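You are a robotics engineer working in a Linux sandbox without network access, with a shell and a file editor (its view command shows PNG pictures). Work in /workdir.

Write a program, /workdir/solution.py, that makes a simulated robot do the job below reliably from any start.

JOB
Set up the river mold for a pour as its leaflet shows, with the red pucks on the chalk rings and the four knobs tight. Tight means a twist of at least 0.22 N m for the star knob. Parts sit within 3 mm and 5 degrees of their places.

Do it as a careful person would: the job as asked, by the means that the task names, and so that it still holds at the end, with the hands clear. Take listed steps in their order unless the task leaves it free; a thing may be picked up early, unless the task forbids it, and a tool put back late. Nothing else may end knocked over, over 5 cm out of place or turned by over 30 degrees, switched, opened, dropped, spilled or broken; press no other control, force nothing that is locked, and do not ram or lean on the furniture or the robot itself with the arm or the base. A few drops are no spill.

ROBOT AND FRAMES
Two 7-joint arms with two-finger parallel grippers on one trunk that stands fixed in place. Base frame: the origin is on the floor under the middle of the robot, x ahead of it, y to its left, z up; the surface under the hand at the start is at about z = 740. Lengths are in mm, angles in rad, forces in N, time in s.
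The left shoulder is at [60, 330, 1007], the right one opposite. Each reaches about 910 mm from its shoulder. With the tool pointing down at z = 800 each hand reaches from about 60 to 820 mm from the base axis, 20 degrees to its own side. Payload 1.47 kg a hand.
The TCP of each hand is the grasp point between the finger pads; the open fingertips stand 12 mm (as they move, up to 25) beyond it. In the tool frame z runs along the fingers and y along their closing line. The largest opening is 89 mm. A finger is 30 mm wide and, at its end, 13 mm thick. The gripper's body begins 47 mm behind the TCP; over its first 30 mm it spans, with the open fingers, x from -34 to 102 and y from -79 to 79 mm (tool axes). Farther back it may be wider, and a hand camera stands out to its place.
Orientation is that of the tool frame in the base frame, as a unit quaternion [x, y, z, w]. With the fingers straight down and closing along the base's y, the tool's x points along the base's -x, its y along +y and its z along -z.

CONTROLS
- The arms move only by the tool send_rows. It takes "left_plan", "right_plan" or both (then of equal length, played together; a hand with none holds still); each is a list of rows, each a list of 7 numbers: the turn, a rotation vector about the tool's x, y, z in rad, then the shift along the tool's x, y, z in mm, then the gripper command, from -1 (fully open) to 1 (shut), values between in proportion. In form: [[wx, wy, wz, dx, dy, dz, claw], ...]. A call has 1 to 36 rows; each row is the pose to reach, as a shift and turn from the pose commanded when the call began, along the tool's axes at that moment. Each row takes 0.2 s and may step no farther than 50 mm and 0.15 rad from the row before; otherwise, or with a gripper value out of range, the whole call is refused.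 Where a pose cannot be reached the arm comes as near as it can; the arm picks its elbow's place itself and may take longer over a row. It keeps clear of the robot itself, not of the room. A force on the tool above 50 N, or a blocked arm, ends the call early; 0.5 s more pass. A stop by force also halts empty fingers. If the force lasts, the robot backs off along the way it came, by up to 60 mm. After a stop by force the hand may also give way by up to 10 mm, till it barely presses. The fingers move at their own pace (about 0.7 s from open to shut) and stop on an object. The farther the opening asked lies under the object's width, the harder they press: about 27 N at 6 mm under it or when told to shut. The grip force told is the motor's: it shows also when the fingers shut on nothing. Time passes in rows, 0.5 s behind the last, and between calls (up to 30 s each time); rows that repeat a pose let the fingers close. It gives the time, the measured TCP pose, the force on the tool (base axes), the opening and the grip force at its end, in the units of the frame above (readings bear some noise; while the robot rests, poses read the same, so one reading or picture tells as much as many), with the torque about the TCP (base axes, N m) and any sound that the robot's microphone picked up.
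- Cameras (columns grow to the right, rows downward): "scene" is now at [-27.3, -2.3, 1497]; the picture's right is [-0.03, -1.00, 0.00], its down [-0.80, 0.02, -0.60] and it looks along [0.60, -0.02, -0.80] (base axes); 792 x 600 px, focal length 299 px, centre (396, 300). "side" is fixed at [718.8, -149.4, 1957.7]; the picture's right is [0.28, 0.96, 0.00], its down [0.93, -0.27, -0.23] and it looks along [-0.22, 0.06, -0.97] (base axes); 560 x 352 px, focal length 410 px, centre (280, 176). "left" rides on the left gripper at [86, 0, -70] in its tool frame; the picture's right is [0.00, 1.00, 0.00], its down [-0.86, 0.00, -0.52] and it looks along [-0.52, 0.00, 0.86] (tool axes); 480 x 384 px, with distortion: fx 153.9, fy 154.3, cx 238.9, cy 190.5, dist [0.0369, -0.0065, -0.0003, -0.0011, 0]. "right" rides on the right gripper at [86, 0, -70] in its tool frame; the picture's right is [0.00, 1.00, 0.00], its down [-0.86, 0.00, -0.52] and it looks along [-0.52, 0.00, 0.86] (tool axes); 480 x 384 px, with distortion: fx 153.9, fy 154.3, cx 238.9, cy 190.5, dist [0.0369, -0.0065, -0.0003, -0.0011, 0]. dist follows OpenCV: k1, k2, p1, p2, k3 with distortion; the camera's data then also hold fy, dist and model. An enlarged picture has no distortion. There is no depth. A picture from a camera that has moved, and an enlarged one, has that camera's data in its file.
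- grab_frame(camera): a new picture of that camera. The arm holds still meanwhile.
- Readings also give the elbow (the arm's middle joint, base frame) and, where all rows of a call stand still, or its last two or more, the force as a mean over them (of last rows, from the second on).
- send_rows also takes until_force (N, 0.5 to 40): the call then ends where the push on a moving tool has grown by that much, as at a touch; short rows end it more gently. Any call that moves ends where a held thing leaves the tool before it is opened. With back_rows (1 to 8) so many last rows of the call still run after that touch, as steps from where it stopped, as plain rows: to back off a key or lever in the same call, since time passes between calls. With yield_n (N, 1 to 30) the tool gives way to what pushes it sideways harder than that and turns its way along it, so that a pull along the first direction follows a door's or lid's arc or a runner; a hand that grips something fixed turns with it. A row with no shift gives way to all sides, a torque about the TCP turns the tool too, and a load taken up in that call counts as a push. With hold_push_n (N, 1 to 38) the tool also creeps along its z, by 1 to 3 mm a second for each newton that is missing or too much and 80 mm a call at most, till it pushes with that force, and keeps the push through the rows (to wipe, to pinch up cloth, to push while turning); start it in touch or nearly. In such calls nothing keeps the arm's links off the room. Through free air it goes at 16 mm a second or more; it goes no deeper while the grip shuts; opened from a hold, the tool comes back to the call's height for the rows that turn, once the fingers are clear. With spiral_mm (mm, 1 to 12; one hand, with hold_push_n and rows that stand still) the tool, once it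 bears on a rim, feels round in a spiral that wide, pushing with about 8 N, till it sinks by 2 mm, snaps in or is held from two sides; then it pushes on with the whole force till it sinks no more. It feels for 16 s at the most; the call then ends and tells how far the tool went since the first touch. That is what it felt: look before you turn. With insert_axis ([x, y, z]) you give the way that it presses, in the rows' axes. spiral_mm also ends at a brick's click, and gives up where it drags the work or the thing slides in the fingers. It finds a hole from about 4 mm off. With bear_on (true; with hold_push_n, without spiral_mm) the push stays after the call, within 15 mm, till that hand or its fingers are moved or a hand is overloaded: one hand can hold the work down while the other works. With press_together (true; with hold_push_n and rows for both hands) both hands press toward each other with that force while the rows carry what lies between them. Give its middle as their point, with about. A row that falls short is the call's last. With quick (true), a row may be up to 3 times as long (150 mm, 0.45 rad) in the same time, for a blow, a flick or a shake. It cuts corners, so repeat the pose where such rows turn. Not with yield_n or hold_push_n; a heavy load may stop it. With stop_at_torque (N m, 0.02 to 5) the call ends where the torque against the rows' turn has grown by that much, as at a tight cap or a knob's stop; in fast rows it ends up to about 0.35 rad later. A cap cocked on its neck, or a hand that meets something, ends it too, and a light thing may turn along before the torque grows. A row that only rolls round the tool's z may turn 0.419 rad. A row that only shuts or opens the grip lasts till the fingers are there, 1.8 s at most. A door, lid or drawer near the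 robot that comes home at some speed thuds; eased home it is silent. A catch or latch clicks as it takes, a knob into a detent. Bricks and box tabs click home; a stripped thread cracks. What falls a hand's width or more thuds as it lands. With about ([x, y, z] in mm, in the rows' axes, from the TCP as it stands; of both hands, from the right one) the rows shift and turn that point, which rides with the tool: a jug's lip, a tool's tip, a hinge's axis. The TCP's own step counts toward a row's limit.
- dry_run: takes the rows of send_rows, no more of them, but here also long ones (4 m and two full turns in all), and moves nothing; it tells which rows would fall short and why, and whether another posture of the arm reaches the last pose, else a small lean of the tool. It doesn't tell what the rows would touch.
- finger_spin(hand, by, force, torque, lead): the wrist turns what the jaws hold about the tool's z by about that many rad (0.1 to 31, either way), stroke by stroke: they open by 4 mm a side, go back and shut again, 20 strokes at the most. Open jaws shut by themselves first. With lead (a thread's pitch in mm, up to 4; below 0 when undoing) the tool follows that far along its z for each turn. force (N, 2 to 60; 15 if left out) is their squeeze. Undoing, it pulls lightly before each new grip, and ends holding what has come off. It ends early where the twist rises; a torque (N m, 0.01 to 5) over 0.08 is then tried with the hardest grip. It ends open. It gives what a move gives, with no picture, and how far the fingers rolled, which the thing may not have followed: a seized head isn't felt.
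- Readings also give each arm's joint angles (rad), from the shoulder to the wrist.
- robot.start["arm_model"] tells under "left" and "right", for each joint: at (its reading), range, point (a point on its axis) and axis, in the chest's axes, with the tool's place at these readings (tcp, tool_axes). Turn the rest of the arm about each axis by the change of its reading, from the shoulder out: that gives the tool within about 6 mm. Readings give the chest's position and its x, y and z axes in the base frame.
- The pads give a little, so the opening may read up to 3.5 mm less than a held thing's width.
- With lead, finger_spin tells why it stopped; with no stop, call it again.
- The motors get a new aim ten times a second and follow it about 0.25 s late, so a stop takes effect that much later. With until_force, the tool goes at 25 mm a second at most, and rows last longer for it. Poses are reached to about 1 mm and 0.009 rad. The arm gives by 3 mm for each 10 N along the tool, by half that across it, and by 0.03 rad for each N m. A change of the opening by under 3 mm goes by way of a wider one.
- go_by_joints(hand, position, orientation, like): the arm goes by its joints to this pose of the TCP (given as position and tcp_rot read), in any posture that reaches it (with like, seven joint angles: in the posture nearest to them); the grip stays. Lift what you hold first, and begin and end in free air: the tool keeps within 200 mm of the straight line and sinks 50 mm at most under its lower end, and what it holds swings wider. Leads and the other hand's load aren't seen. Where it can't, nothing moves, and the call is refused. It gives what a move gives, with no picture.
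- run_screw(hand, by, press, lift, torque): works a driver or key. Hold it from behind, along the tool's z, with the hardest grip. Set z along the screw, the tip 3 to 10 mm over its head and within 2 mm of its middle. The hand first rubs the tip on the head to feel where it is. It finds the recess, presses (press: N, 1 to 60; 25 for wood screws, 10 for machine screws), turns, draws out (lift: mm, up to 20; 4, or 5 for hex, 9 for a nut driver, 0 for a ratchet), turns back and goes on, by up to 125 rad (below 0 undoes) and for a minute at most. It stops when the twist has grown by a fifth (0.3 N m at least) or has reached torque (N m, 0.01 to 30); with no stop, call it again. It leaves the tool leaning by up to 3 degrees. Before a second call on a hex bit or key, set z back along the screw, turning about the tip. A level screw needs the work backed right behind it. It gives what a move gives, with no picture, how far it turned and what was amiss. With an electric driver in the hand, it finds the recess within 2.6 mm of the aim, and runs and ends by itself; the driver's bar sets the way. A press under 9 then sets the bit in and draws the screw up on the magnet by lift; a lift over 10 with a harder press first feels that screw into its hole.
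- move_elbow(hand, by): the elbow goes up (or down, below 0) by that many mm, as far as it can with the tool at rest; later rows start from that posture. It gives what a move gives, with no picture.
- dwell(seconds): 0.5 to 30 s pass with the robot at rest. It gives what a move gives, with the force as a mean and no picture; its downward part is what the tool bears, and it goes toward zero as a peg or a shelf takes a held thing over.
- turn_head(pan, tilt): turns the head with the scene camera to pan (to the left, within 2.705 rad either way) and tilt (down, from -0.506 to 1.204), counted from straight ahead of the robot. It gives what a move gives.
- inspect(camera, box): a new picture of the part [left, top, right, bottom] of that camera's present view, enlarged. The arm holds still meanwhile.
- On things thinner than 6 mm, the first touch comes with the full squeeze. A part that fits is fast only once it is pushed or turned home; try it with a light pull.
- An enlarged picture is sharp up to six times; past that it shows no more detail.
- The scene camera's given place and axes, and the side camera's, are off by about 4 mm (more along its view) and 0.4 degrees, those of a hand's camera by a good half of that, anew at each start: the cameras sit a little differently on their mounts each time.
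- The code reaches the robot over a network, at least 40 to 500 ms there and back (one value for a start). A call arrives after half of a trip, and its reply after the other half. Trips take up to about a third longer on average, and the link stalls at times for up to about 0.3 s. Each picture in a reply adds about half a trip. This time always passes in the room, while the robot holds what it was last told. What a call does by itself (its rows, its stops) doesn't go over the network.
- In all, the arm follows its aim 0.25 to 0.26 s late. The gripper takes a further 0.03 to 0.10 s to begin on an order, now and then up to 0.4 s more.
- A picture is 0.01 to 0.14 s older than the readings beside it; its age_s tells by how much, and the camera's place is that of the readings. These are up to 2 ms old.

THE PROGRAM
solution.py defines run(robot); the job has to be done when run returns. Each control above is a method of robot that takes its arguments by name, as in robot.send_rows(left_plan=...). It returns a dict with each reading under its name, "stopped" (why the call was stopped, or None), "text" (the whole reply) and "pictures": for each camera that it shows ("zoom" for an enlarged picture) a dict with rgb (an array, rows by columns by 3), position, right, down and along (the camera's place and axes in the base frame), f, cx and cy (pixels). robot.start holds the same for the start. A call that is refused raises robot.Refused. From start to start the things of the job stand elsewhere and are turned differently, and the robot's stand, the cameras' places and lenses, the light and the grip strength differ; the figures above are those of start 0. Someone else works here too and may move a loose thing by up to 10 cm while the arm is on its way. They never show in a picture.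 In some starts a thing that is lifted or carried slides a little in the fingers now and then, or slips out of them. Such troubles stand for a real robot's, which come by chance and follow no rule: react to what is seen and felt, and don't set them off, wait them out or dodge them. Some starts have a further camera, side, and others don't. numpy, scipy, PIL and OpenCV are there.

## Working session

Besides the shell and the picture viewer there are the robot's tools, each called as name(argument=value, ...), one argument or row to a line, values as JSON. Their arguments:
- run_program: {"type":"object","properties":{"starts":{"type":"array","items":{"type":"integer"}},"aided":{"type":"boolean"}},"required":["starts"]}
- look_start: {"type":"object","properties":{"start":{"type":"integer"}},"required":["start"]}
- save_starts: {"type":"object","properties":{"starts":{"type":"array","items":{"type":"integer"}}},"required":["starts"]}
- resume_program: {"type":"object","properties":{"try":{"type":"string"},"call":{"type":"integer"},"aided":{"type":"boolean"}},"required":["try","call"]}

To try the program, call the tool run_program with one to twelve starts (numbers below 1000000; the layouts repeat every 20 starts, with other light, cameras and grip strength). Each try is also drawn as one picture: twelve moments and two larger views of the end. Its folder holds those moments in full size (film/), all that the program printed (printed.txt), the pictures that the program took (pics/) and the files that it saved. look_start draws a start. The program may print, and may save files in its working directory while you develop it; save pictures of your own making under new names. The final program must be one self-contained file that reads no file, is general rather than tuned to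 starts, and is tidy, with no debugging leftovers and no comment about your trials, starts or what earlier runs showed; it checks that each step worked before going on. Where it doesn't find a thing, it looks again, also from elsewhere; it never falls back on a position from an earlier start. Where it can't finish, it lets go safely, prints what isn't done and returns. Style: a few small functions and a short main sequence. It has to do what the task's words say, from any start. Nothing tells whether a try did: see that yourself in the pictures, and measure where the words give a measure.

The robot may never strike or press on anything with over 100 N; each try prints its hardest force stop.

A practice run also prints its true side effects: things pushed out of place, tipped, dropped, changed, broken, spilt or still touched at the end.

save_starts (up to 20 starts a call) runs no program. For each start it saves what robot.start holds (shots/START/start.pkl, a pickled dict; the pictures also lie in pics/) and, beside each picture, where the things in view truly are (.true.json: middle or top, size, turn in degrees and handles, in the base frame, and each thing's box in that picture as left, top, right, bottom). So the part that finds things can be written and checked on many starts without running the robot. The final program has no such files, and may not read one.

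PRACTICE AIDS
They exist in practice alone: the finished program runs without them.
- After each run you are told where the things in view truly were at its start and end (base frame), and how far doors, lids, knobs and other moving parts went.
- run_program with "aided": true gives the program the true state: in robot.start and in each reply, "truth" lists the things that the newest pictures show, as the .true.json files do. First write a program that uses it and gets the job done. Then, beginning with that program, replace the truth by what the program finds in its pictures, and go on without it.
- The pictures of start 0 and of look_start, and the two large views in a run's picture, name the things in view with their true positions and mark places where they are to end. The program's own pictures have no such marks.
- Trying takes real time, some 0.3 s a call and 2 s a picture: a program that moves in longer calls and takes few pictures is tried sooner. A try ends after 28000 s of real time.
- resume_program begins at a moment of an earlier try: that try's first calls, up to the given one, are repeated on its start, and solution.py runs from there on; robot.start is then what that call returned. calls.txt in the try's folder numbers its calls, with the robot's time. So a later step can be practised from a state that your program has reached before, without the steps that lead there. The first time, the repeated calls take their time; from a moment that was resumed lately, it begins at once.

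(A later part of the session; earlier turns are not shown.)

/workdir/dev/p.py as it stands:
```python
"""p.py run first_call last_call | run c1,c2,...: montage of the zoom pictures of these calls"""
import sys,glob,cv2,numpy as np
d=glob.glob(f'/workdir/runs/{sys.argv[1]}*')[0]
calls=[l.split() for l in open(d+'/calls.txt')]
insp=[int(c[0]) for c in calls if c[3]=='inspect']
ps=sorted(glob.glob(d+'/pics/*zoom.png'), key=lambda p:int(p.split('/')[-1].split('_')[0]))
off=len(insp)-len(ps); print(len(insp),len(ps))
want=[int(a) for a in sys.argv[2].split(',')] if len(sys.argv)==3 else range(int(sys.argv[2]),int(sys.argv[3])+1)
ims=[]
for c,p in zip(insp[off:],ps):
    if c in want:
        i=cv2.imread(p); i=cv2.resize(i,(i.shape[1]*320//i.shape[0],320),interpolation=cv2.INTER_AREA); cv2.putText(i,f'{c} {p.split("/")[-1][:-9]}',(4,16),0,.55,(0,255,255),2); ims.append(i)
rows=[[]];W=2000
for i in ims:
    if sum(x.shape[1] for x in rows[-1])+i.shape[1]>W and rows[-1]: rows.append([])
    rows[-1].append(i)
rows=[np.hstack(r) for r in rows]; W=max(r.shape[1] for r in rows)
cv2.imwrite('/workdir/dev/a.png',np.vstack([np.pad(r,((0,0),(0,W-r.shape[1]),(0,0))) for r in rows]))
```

```bash
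cd /workdir && python3 dev/p.py 037_start142 698,699,700,706,708,722,724,727,728,729,730,732,734 && sed -n 1395,1767p solution.py
```

```text
585 585
    """Lists of moves to the seats. A slab that lies in the mold already is drawn against its wall, and a puck
    that stands beside a ring is set on that ring."""
    shape = parts[0].shape
    for part, seat in itertools.product(parts, empty_seats(bench, shape)):
        if shape is SLAB and Seat(seat.frame, play=(8, 26, 8)).has(part):
            lag = 1 + apart(part.frame, seat.frame) / 13
            yield moves_to(bench, part, [Seat(seat.frame, shift=(0, -lag, 0))], touches_for(part))
    moves = [move for part in parts if not part.has_toppled
             for move in moves_to(bench, part, vacant_seats(bench, part), holds_for(shape))]
    yield [move for move in moves if shape is PUCK and move.starts_in_seat]
    yield moves


def first_move(bench, *lists):
    """The best move with a clear way, from the first list that has one; after setbacks, not always the same."""
    for moves in itertools.chain(*lists):
        for move in sorted(moves, key=lambda m: m.cost + min(bench.setbacks[m.part.shape], 4) * random.random()):
            start, end = [bench.aloft(stance.tool, move.load) for stance in (move.pick, move.place)]
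            if move.cost < math.inf and bench.way_is_clear(move.arm, start, end, move.load):
                return move
    return None


def within_reach(bench, part):
    return any(stances(bench, arm, part, part.frame, hold)
               for lean in (0, *LEANS) for hold in holds_for(part.shape, lean) for arm in bench.arms)


def is_covered(bench, part):
    return not bench.is_free(part.shape, raised(part.frame, 12), part)


def choose_move(bench, shape):
    """The next move for a part of this shape. Another part goes first if it has fallen on the mold, or if the
    move would shut it in."""
    parts = [part for part in bench.loose(shape) if not is_covered(bench, part)] or bench.loose(shape)
    if not parts:
        raise Trouble(f"a {shape.name} is not to be found")
    strays = [part for other in KIT for part in bench.loose(other)
              if lies_in_river(bench, part) or other is not shape and lies_on_top(bench, part)]
    move = first_move(bench, *[detours(bench, part) for part in strays], direct_moves(bench, parts),
                      *[detours(bench, part) for part in parts if part not in strays])
    if move is None:
        raise Trouble(f"no hand finds a way to bring a {shape.name} to its place")
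    with supposing(move.part, move.place.frame):
        shut_in = [part for part in bench.parts if not part.is_seated and part is not move.part
                   and apart(part.frame, move.place.frame) < 320 and not within_reach(bench, part)]
    return first_move(bench, *[detours(bench, part) for part in shut_in if within_reach(bench, part)]) or move


# ---------------------------------------------------------------- handling a part

TWIST, PITCH = 0.32, 1.25


def travel(bench, arm, target, load=()):
    """Takes the hand up and over to above the target, with the other hand out of the way. Knobs and the level
    go round the mold, since the fingers could not fetch them from under the bars."""
    bench.park(*[other for other in bench.arms if other is not arm])
    above = bench.aloft(target, load)
    if not bench.rise(arm, load):
        raise Trouble(arm.stopped)
    if not len(load) and not bench.way_is_clear(arm, arm.pose, above):
        bench.park(arm)
    goes_round = arm.task and arm.task.part.shape in (KNOB, LEVEL)
    for tool in bench.way_round(arm, above, load) if goes_round else [above]:
        if not arm.swing(tool):
            raise Trouble(arm.stopped)


def sight(bench, arm, part, play):
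    """Makes sure, with the hand camera, that the part is still where it was seen."""
    picture = arm.look(part.corners(8 + 3 * play))
    frame, share = settle(part.shape, part.frame, [picture], bench.solids(part), play)
    if share < (0.45 if part.shape.is_long and not part.has_toppled else 0.3):
        raise Trouble(f"a {part.shape.name} is not where it was")
    part.frame = frame


def grasp(bench, move):
    """Brings the fingers round the part, from above it, and shuts them."""
    arm, part, hold = move.arm, move.part, move.hold
    part.frame = move.pick.frame
    arm.open_to(move.pick.opening + 6)
    sight(bench, arm, part, 3.0)
    arm.move(backed(part.frame @ hold.tool, hold.depth + 8), until_force=5)
    sight(bench, arm, part, 1.5)
    arm.open_to(move.pick.opening)
    arm.move(part.frame @ hold.tool, until_force=4)
    if arm.stopped and offset(arm.pose, part.frame @ hold.tool)[2] > 3:
        raise Trouble(f"the fingers did not get down to a {part.shape.name}")
    arm.open_to(0)
    arm.task, move.in_hand = move, inverse(hold.tool)
    if abs(arm.width - hold.width + 1) > 5:
        let_go(move)
        raise Trouble(f"the fingers missed a {part.shape.name}")


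def take_hold(bench, move):
    travel(bench, move.arm, backed(move.pick.tool, move.hold.depth + 8))
    grasp(bench, move)


def lift(move):
    if not move.arm.move(raised(move.arm.pose, 25), pace=8):
        raise Trouble(move.arm.stopped)


def measure(bench, arm, part, anchor, play, variants=()):
    """Fits the part to pictures of the hand camera and the head; the anchor gives the guess of its pose."""
    shape, part.frame = part.shape, anchor()
    pictures = [arm.look(bench.plate.corners(8)), arm.look(part.corners(14))]
    bench.register(arm, pictures)
    pictures = [pictures[1], bench.head_view(part.corners(14))]
    closing, fits = np.abs(arm.pose[:3, 1] @ part.frame[:3, :3]), []
    resting_play = 0.2 if shape is SLAB else 1.5
    for play, variant in [(play, flat()), (5, flat()), *[(3, variant) for variant in variants]]:
        if shape.is_long:
            turns = 0.0007, *np.maximum(closing[1:], 0.4) * play / shape.half[0]
        else:
            turns = 0.002, 0.002, 0.04 * play * shape.period + 0.001
        guess, spread = anchor() @ variant, (play, play, play if arm.is_holding else resting_play, *turns)
        frame, share = fit(shape, guess, spread, pictures, bench.solids(part))
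        fits.append((frame, share, share - 0.008 * norm(offset(guess, frame)[:3]) - 0.03 * bool(fits)))
    part.frame, share, _ = max(fits, key=lambda entry: entry[2])
    return share


def watch(bench, move, play=1.0):
    """Measures how the part sits in the fingers; gives the height of its highest point over its landing."""
    arm, part = move.arm, move.part
    if not arm.is_holding:
        raise Trouble(f"a {part.shape.name} has slipped from the fingers")
    tool = move.hold.tool
    pivots = [tool @ pose(turn=(0, angle, 0)) @ inverse(tool) for angle in (-0.24, -0.12, 0.12, 0.24)]
    measure(bench, arm, part, lambda: arm.pose @ move.in_hand, play, pivots if play > 1 and part.shape.is_long else ())
    move.in_hand = inverse(arm.pose) @ part.frame
    return (part.corners()[:, 2] - part.shape.corners(move.place.frame)[:, 2]).max()


def steer(move, height, pace=25.0):
    """Brings the held part to that height over its landing, or as far as it goes without a push."""
    move.arm.move(raised(move.place.frame, height) @ inverse(move.in_hand), pace, until_force=4)


def jiggle(move):
    """Bears lightly on the held part and moves it about its place, so that it finds its way in."""
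    arm, frame, size = move.arm, move.part.frame, move.part.shape.half[0]
    level = raised(move.place.frame, frame[2, 3] - move.place.frame[2, 3])
    turns = np.arange(1, 31) / 30
    sway = 1.5 * np.sin(turns * PI) ** 0.5
    poses = [level @ flat(r * math.cos(a), r * math.sin(a), 0, min(r / size, 0.015) * math.sin(0.6 * a))
             for r, a in zip(sway, turns * 8 * PI)]
    arm.rows([offset(arm.pose, way @ inverse(move.in_hand)) for way in poses], hold_push_n=3.5,
             insert_axis=(-arm.pose[2, :3]).tolist())


def insert(bench, move):
    """Lowers the held part from above its seat into it; tells whether it went in."""
    for attempt in range(3):
        if attempt:
            jiggle(move)
            watch(bench, move)
        steer(move, -2, pace=3 if move.seat.entry < 20 else 25)
        if watch(bench, move) < (min(2.6, move.seat.entry / 2) or 6):
            return True
    return False


def aim(bench, move):
    """Nothing guides a puck: it is stood on the slab, where its height is known, till it is on its ring."""
    arm, part, ring = move.arm, move.part, move.place.frame
    for attempt in range(6):
        steer(move, -4, pace=2)
        watch(bench, move)
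        ray = part.frame[:3, 3] - (arm.pose @ HAND_CAMERA)[:3, 3]
        part.frame = pose(ray * (ring[2, 3] - part.frame[2, 3]) / ray[2]) @ part.frame
        move.in_hand = inverse(arm.pose) @ part.frame
        if apart(part.frame, ring) < 1 + attempt / 5:
            return
        steer(move, 3)


def set_down(bench, move):
    """Carries the held part to its landing. A long part that catches is aimed anew, a little along its length."""
    travel(bench, move.arm, move.place.tool, move.load)
    watch(bench, move, 2)
    for shift in (0, 2, -2):
        steer(move, move.seat.entry + 6)
        watch(bench, move, 1 + bool(shift))
        move.in_hand = move.in_hand @ flat(shift * move.part.shape.is_long)
        steer(move, move.seat.entry + 4)
        if insert(bench, move):
            return
    raise Trouble(f"a {move.part.shape.name} does not go into its place")


def let_go(move):
    arm = move.arm
    arm.open_to(move.place.opening)
    arm.task = None
    arm.move(backed(arm.pose, move.hold.depth + 12), pace=8)
    arm.move(raised(arm.pose, 25))


def hand_over(bench, offer):
    """Gives the held part to the other hand, which takes it from the top; gives that hand's move."""
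    giver, part = offer.arm, offer.part
    travel(bench, giver, offer.place.tool, offer.load)
    watch(bench, offer, 2)
    move = first_move(bench, [takeovers(bench, offer)])
    if move is None:
        raise Trouble(f"the other hand cannot take over a {part.shape.name}")
    move.arm.swing(backed(move.pick.tool, 160))
    move.arm.move(backed(move.pick.tool, 80))
    grasp(bench, move)
    let_go(offer)
    giver.move(backed(giver.pose, 80))
    return move


def drag(bench, move):
    """Draws a part along with the fingertips on its top."""
    arm, part, hold = move.arm, move.part, move.hold
    part.frame = move.pick.frame
    travel(bench, arm, move.pick.tool)
    arm.open_to(hold.width)
    arm.move(raised(part.frame @ hold.tool, 25), until_force=4)
    sight(bench, arm, part, 2.0)
    arm.move(raised(part.frame @ hold.tool, -3), until_force=3)
    step = offset(arm.pose, move.place.frame @ inverse(part.frame) @ arm.pose) * (1, 1, 0, 0, 0, 1)
    arm.rows([np.zeros(6)] * 3 + [step * (i + 1) / 12 for i in range(12)], hold_push_n=6)
    part.frame = move.place.frame
    arm.move(raised(arm.pose, 45), pace=10)
    sight(bench, arm, part, 5.0)


def tighten(bench, move):
    """Screws the held knob down till it resists with the twist asked for."""
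    arm = move.arm
    for _ in range(6):
        arm.read(arm.robot.finger_spin(hand=arm.side, by=31, force=15, torque=TWIST, lead=PITCH))
        arm.opening = arm.width
        if arm.stopped:
            break
    if "twist" not in (arm.stopped or ""):
        raise Trouble("a knob does not get tight")


def check(bench, move):
    """Measures where the part has come to rest, and notes whether that is in its place."""
    part, level = move.part, move.seat.frame[2, 3]
    if part.has_toppled and not move.hold.depth:
        return
    guess = raised(part.frame, level - move.seat.landing[2, 3])
    turns = [flat(yaw=-0.42), flat(yaw=0.42)] if part.shape is KNOB else ()
    share = measure(bench, move.arm, part, lambda: guess, 1.5, turns)
    if share < 0.4 or part.has_toppled:
        raise Trouble(f"a {part.shape.name} does not stand upright where it was let go")
    if abs(part.frame[2, 3] - level) < 5 and tilt_of(part.frame) < 0.06:
        part.frame = flat(*part.frame[:2, 3], level, yaw_of(part.frame))
    part.is_seated = any(seat.has(part) for seat in empty_seats(bench, part.shape))
    if move.seat.entry and part.shape is not SLAB and not part.is_seated:
        bench.setbacks[part.shape] += 1


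# ---------------------------------------------------------------- the job

MOST_MOVES, MOST_SETBACKS = 90, 30
FINISH = {PUCK: aim, KNOB: tighten}


def carry_out(bench, move):
    """Makes the move; gives the move that ends it, which is the other hand's if that took over."""
    if not move.hold.depth:
        drag(bench, move)
        return move
    take_hold(bench, move)
    if not move.starts_in_seat:
        lift(move)
        move = move if move.seat else hand_over(bench, move)
        set_down(bench, move)
    elif move.part.shape in WALLS:
        insert(bench, move)
    if move.seat.entry and move.part.shape in FINISH:
        FINISH[move.part.shape](bench, move)
    let_go(move)
    return move


def put_aside(bench, move):
    """Sets a held part down where it came from or on a free spot; failing that, on whatever lies below it."""
    arm = move.arm
    places = [move.pick]
    if move.pick.frame[2, 3] > SAFE_Z:
        places = [place for spot in free_spots(bench, move.part)
                  for place in stances(bench, arm, move.part, spot.frame, move.hold)]
    for place in places[:1]:
        move.place, move.seat = place, Seat(place.frame)
        with contextlib.suppress(Trouble, bench.robot.Refused):
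            return set_down(bench, move)
    if arm.is_holding:
        arm.move(raised(arm.pose, TABLE + 25 - arm.pose[2, 3]), until_force=4)


def empty_hands(bench):
    """Lets go of whatever is held, safely; of two hands on one part, the one that came last lets go first."""
    for task in sorted((arm.task for arm in bench.arms if arm.task), key=lambda task: task.seat is None):
        if task.arm.is_holding and not all(arm.task for arm in bench.arms):
            put_aside(bench, task)
        task.part.frame = task.arm.pose @ task.in_hand
        let_go(task)


def recover(bench, parts):
    """Empties the hands after a trouble, and looks anew for the parts that it concerned."""
    empty_hands(bench)
    for part in parts:
        bench.forget(part)
    bench.take_stock()


def next_shape(bench):
    """The first shape, in the leaflet's order, that still has an empty seat."""
    return next((shape for shape in KIT if empty_seats(bench, shape)), None)


def place_one(bench, shape):
    """Makes one move toward seating a part of this shape, and recovers if that fails."""
    parts, weight = bench.loose(shape), MOST_SETBACKS // 3
    try:
        move = choose_move(bench, shape)
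        parts, shape, weight = [move.part], move.part.shape, 1
        check(bench, carry_out(bench, move))
    except (Trouble, bench.robot.Refused, ValueError) as trouble:
        print(f"Trying again with a {shape.name}: {trouble}.")
        bench.setbacks[shape] += weight
        recover(bench, parts)


def assemble(bench):
    """Seats one part after another, and looks over everything again once the slabs, the pucks or all are in."""
    for _ in range(MOST_MOVES):
        shape = next_shape(bench)
        if shape is None or sum(bench.setbacks.values()) > MOST_SETBACKS:
            return
        place_one(bench, shape)
        if shape in (SLAB, PUCK, LEVEL) and next_shape(bench) is not shape:
            bench.take_stock()


def wind_up(bench):
    """Takes the hands clear, and tells what is not done."""
    for step in (empty_hands, Bench.park):
        with contextlib.suppress(Trouble, bench.robot.Refused):
            step(bench)
    for shape, count in KIT.items():
        undone = count - sum(part.shape is shape and part.is_seated for part in bench.parts)
        if undone:
            print(f"Not done: {shape.name}, {undone} of {count} not in place.")


def run(robot):
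    bench = Bench(robot)
    try:
        bench.find_plate()
        bench.calibrate()
        bench.take_stock()
        assemble(bench)
    except (Trouble, robot.Refused, ValueError) as trouble:
        print(f"Stopped: {trouble}.")
    finally:
        wind_up(bench)
```

View /workdir/dev/a.png

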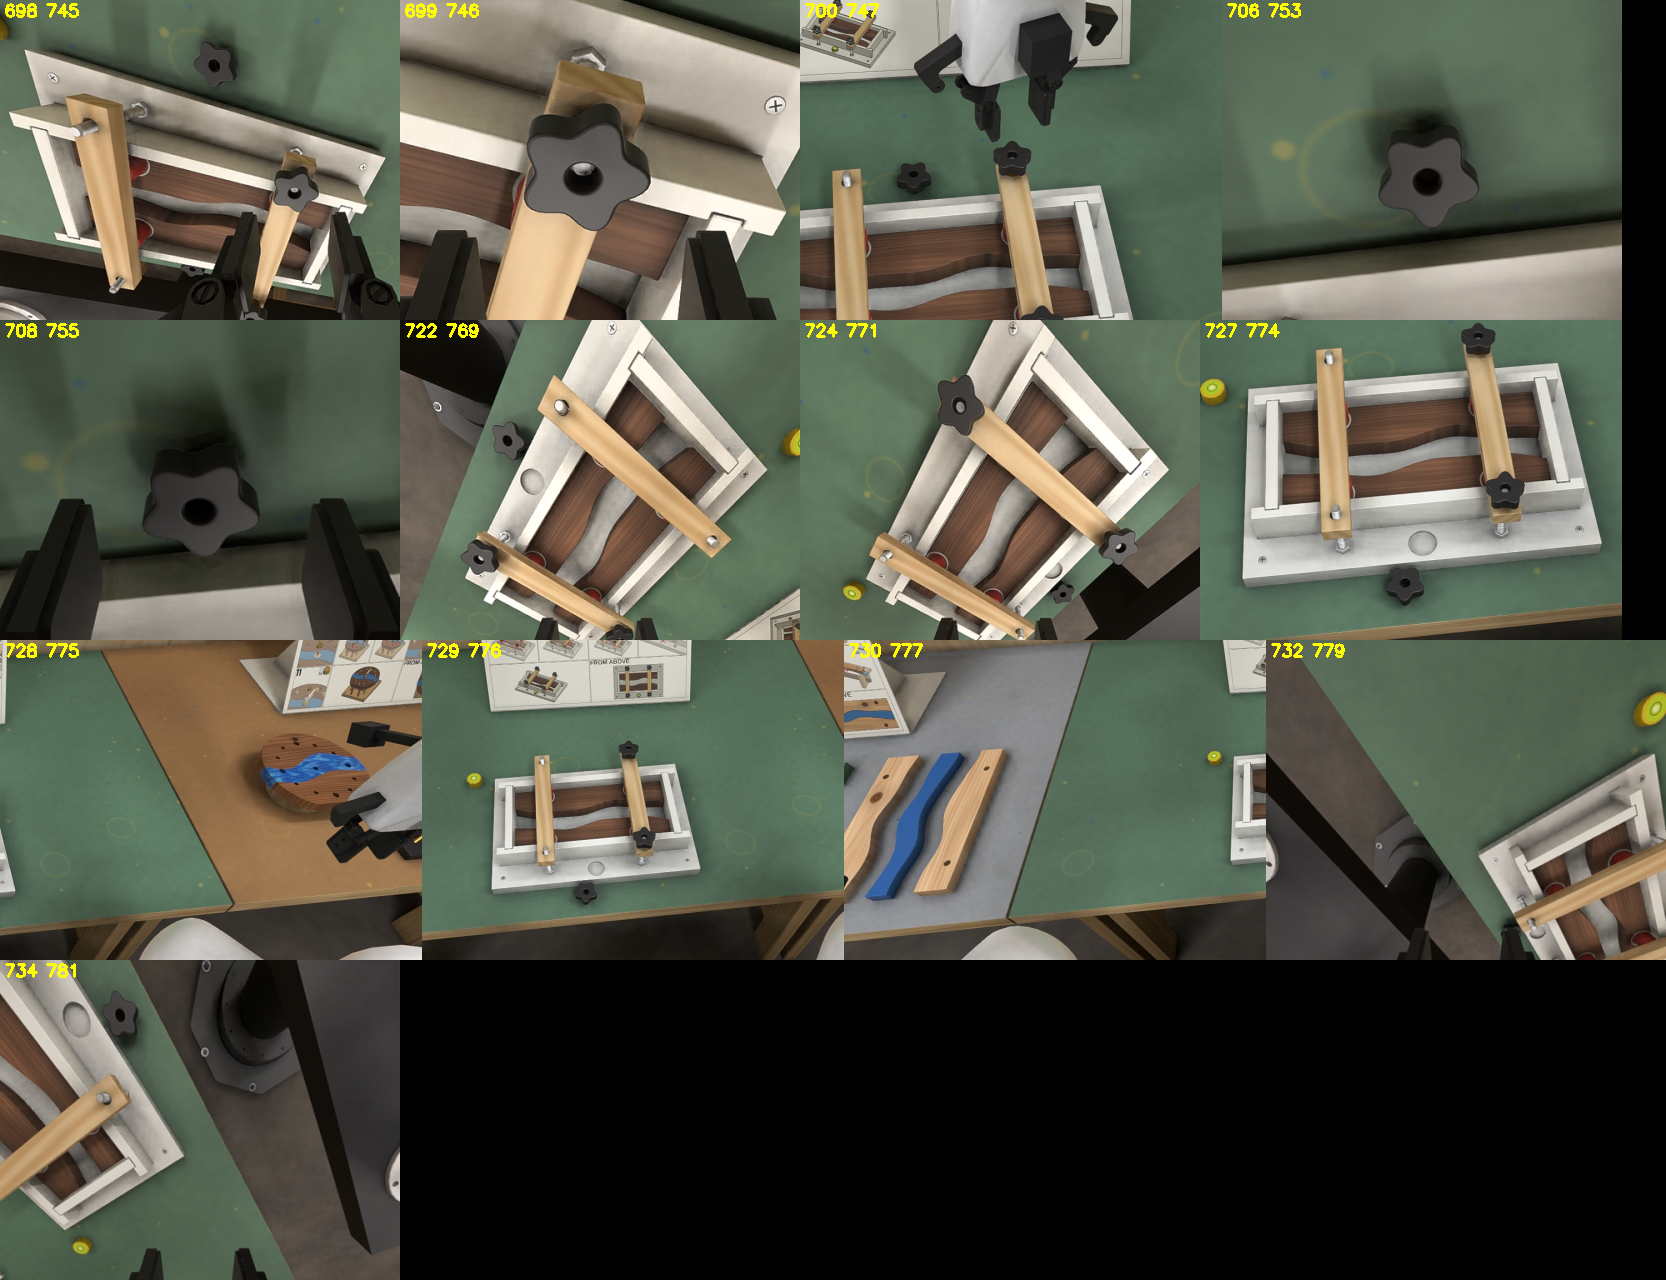

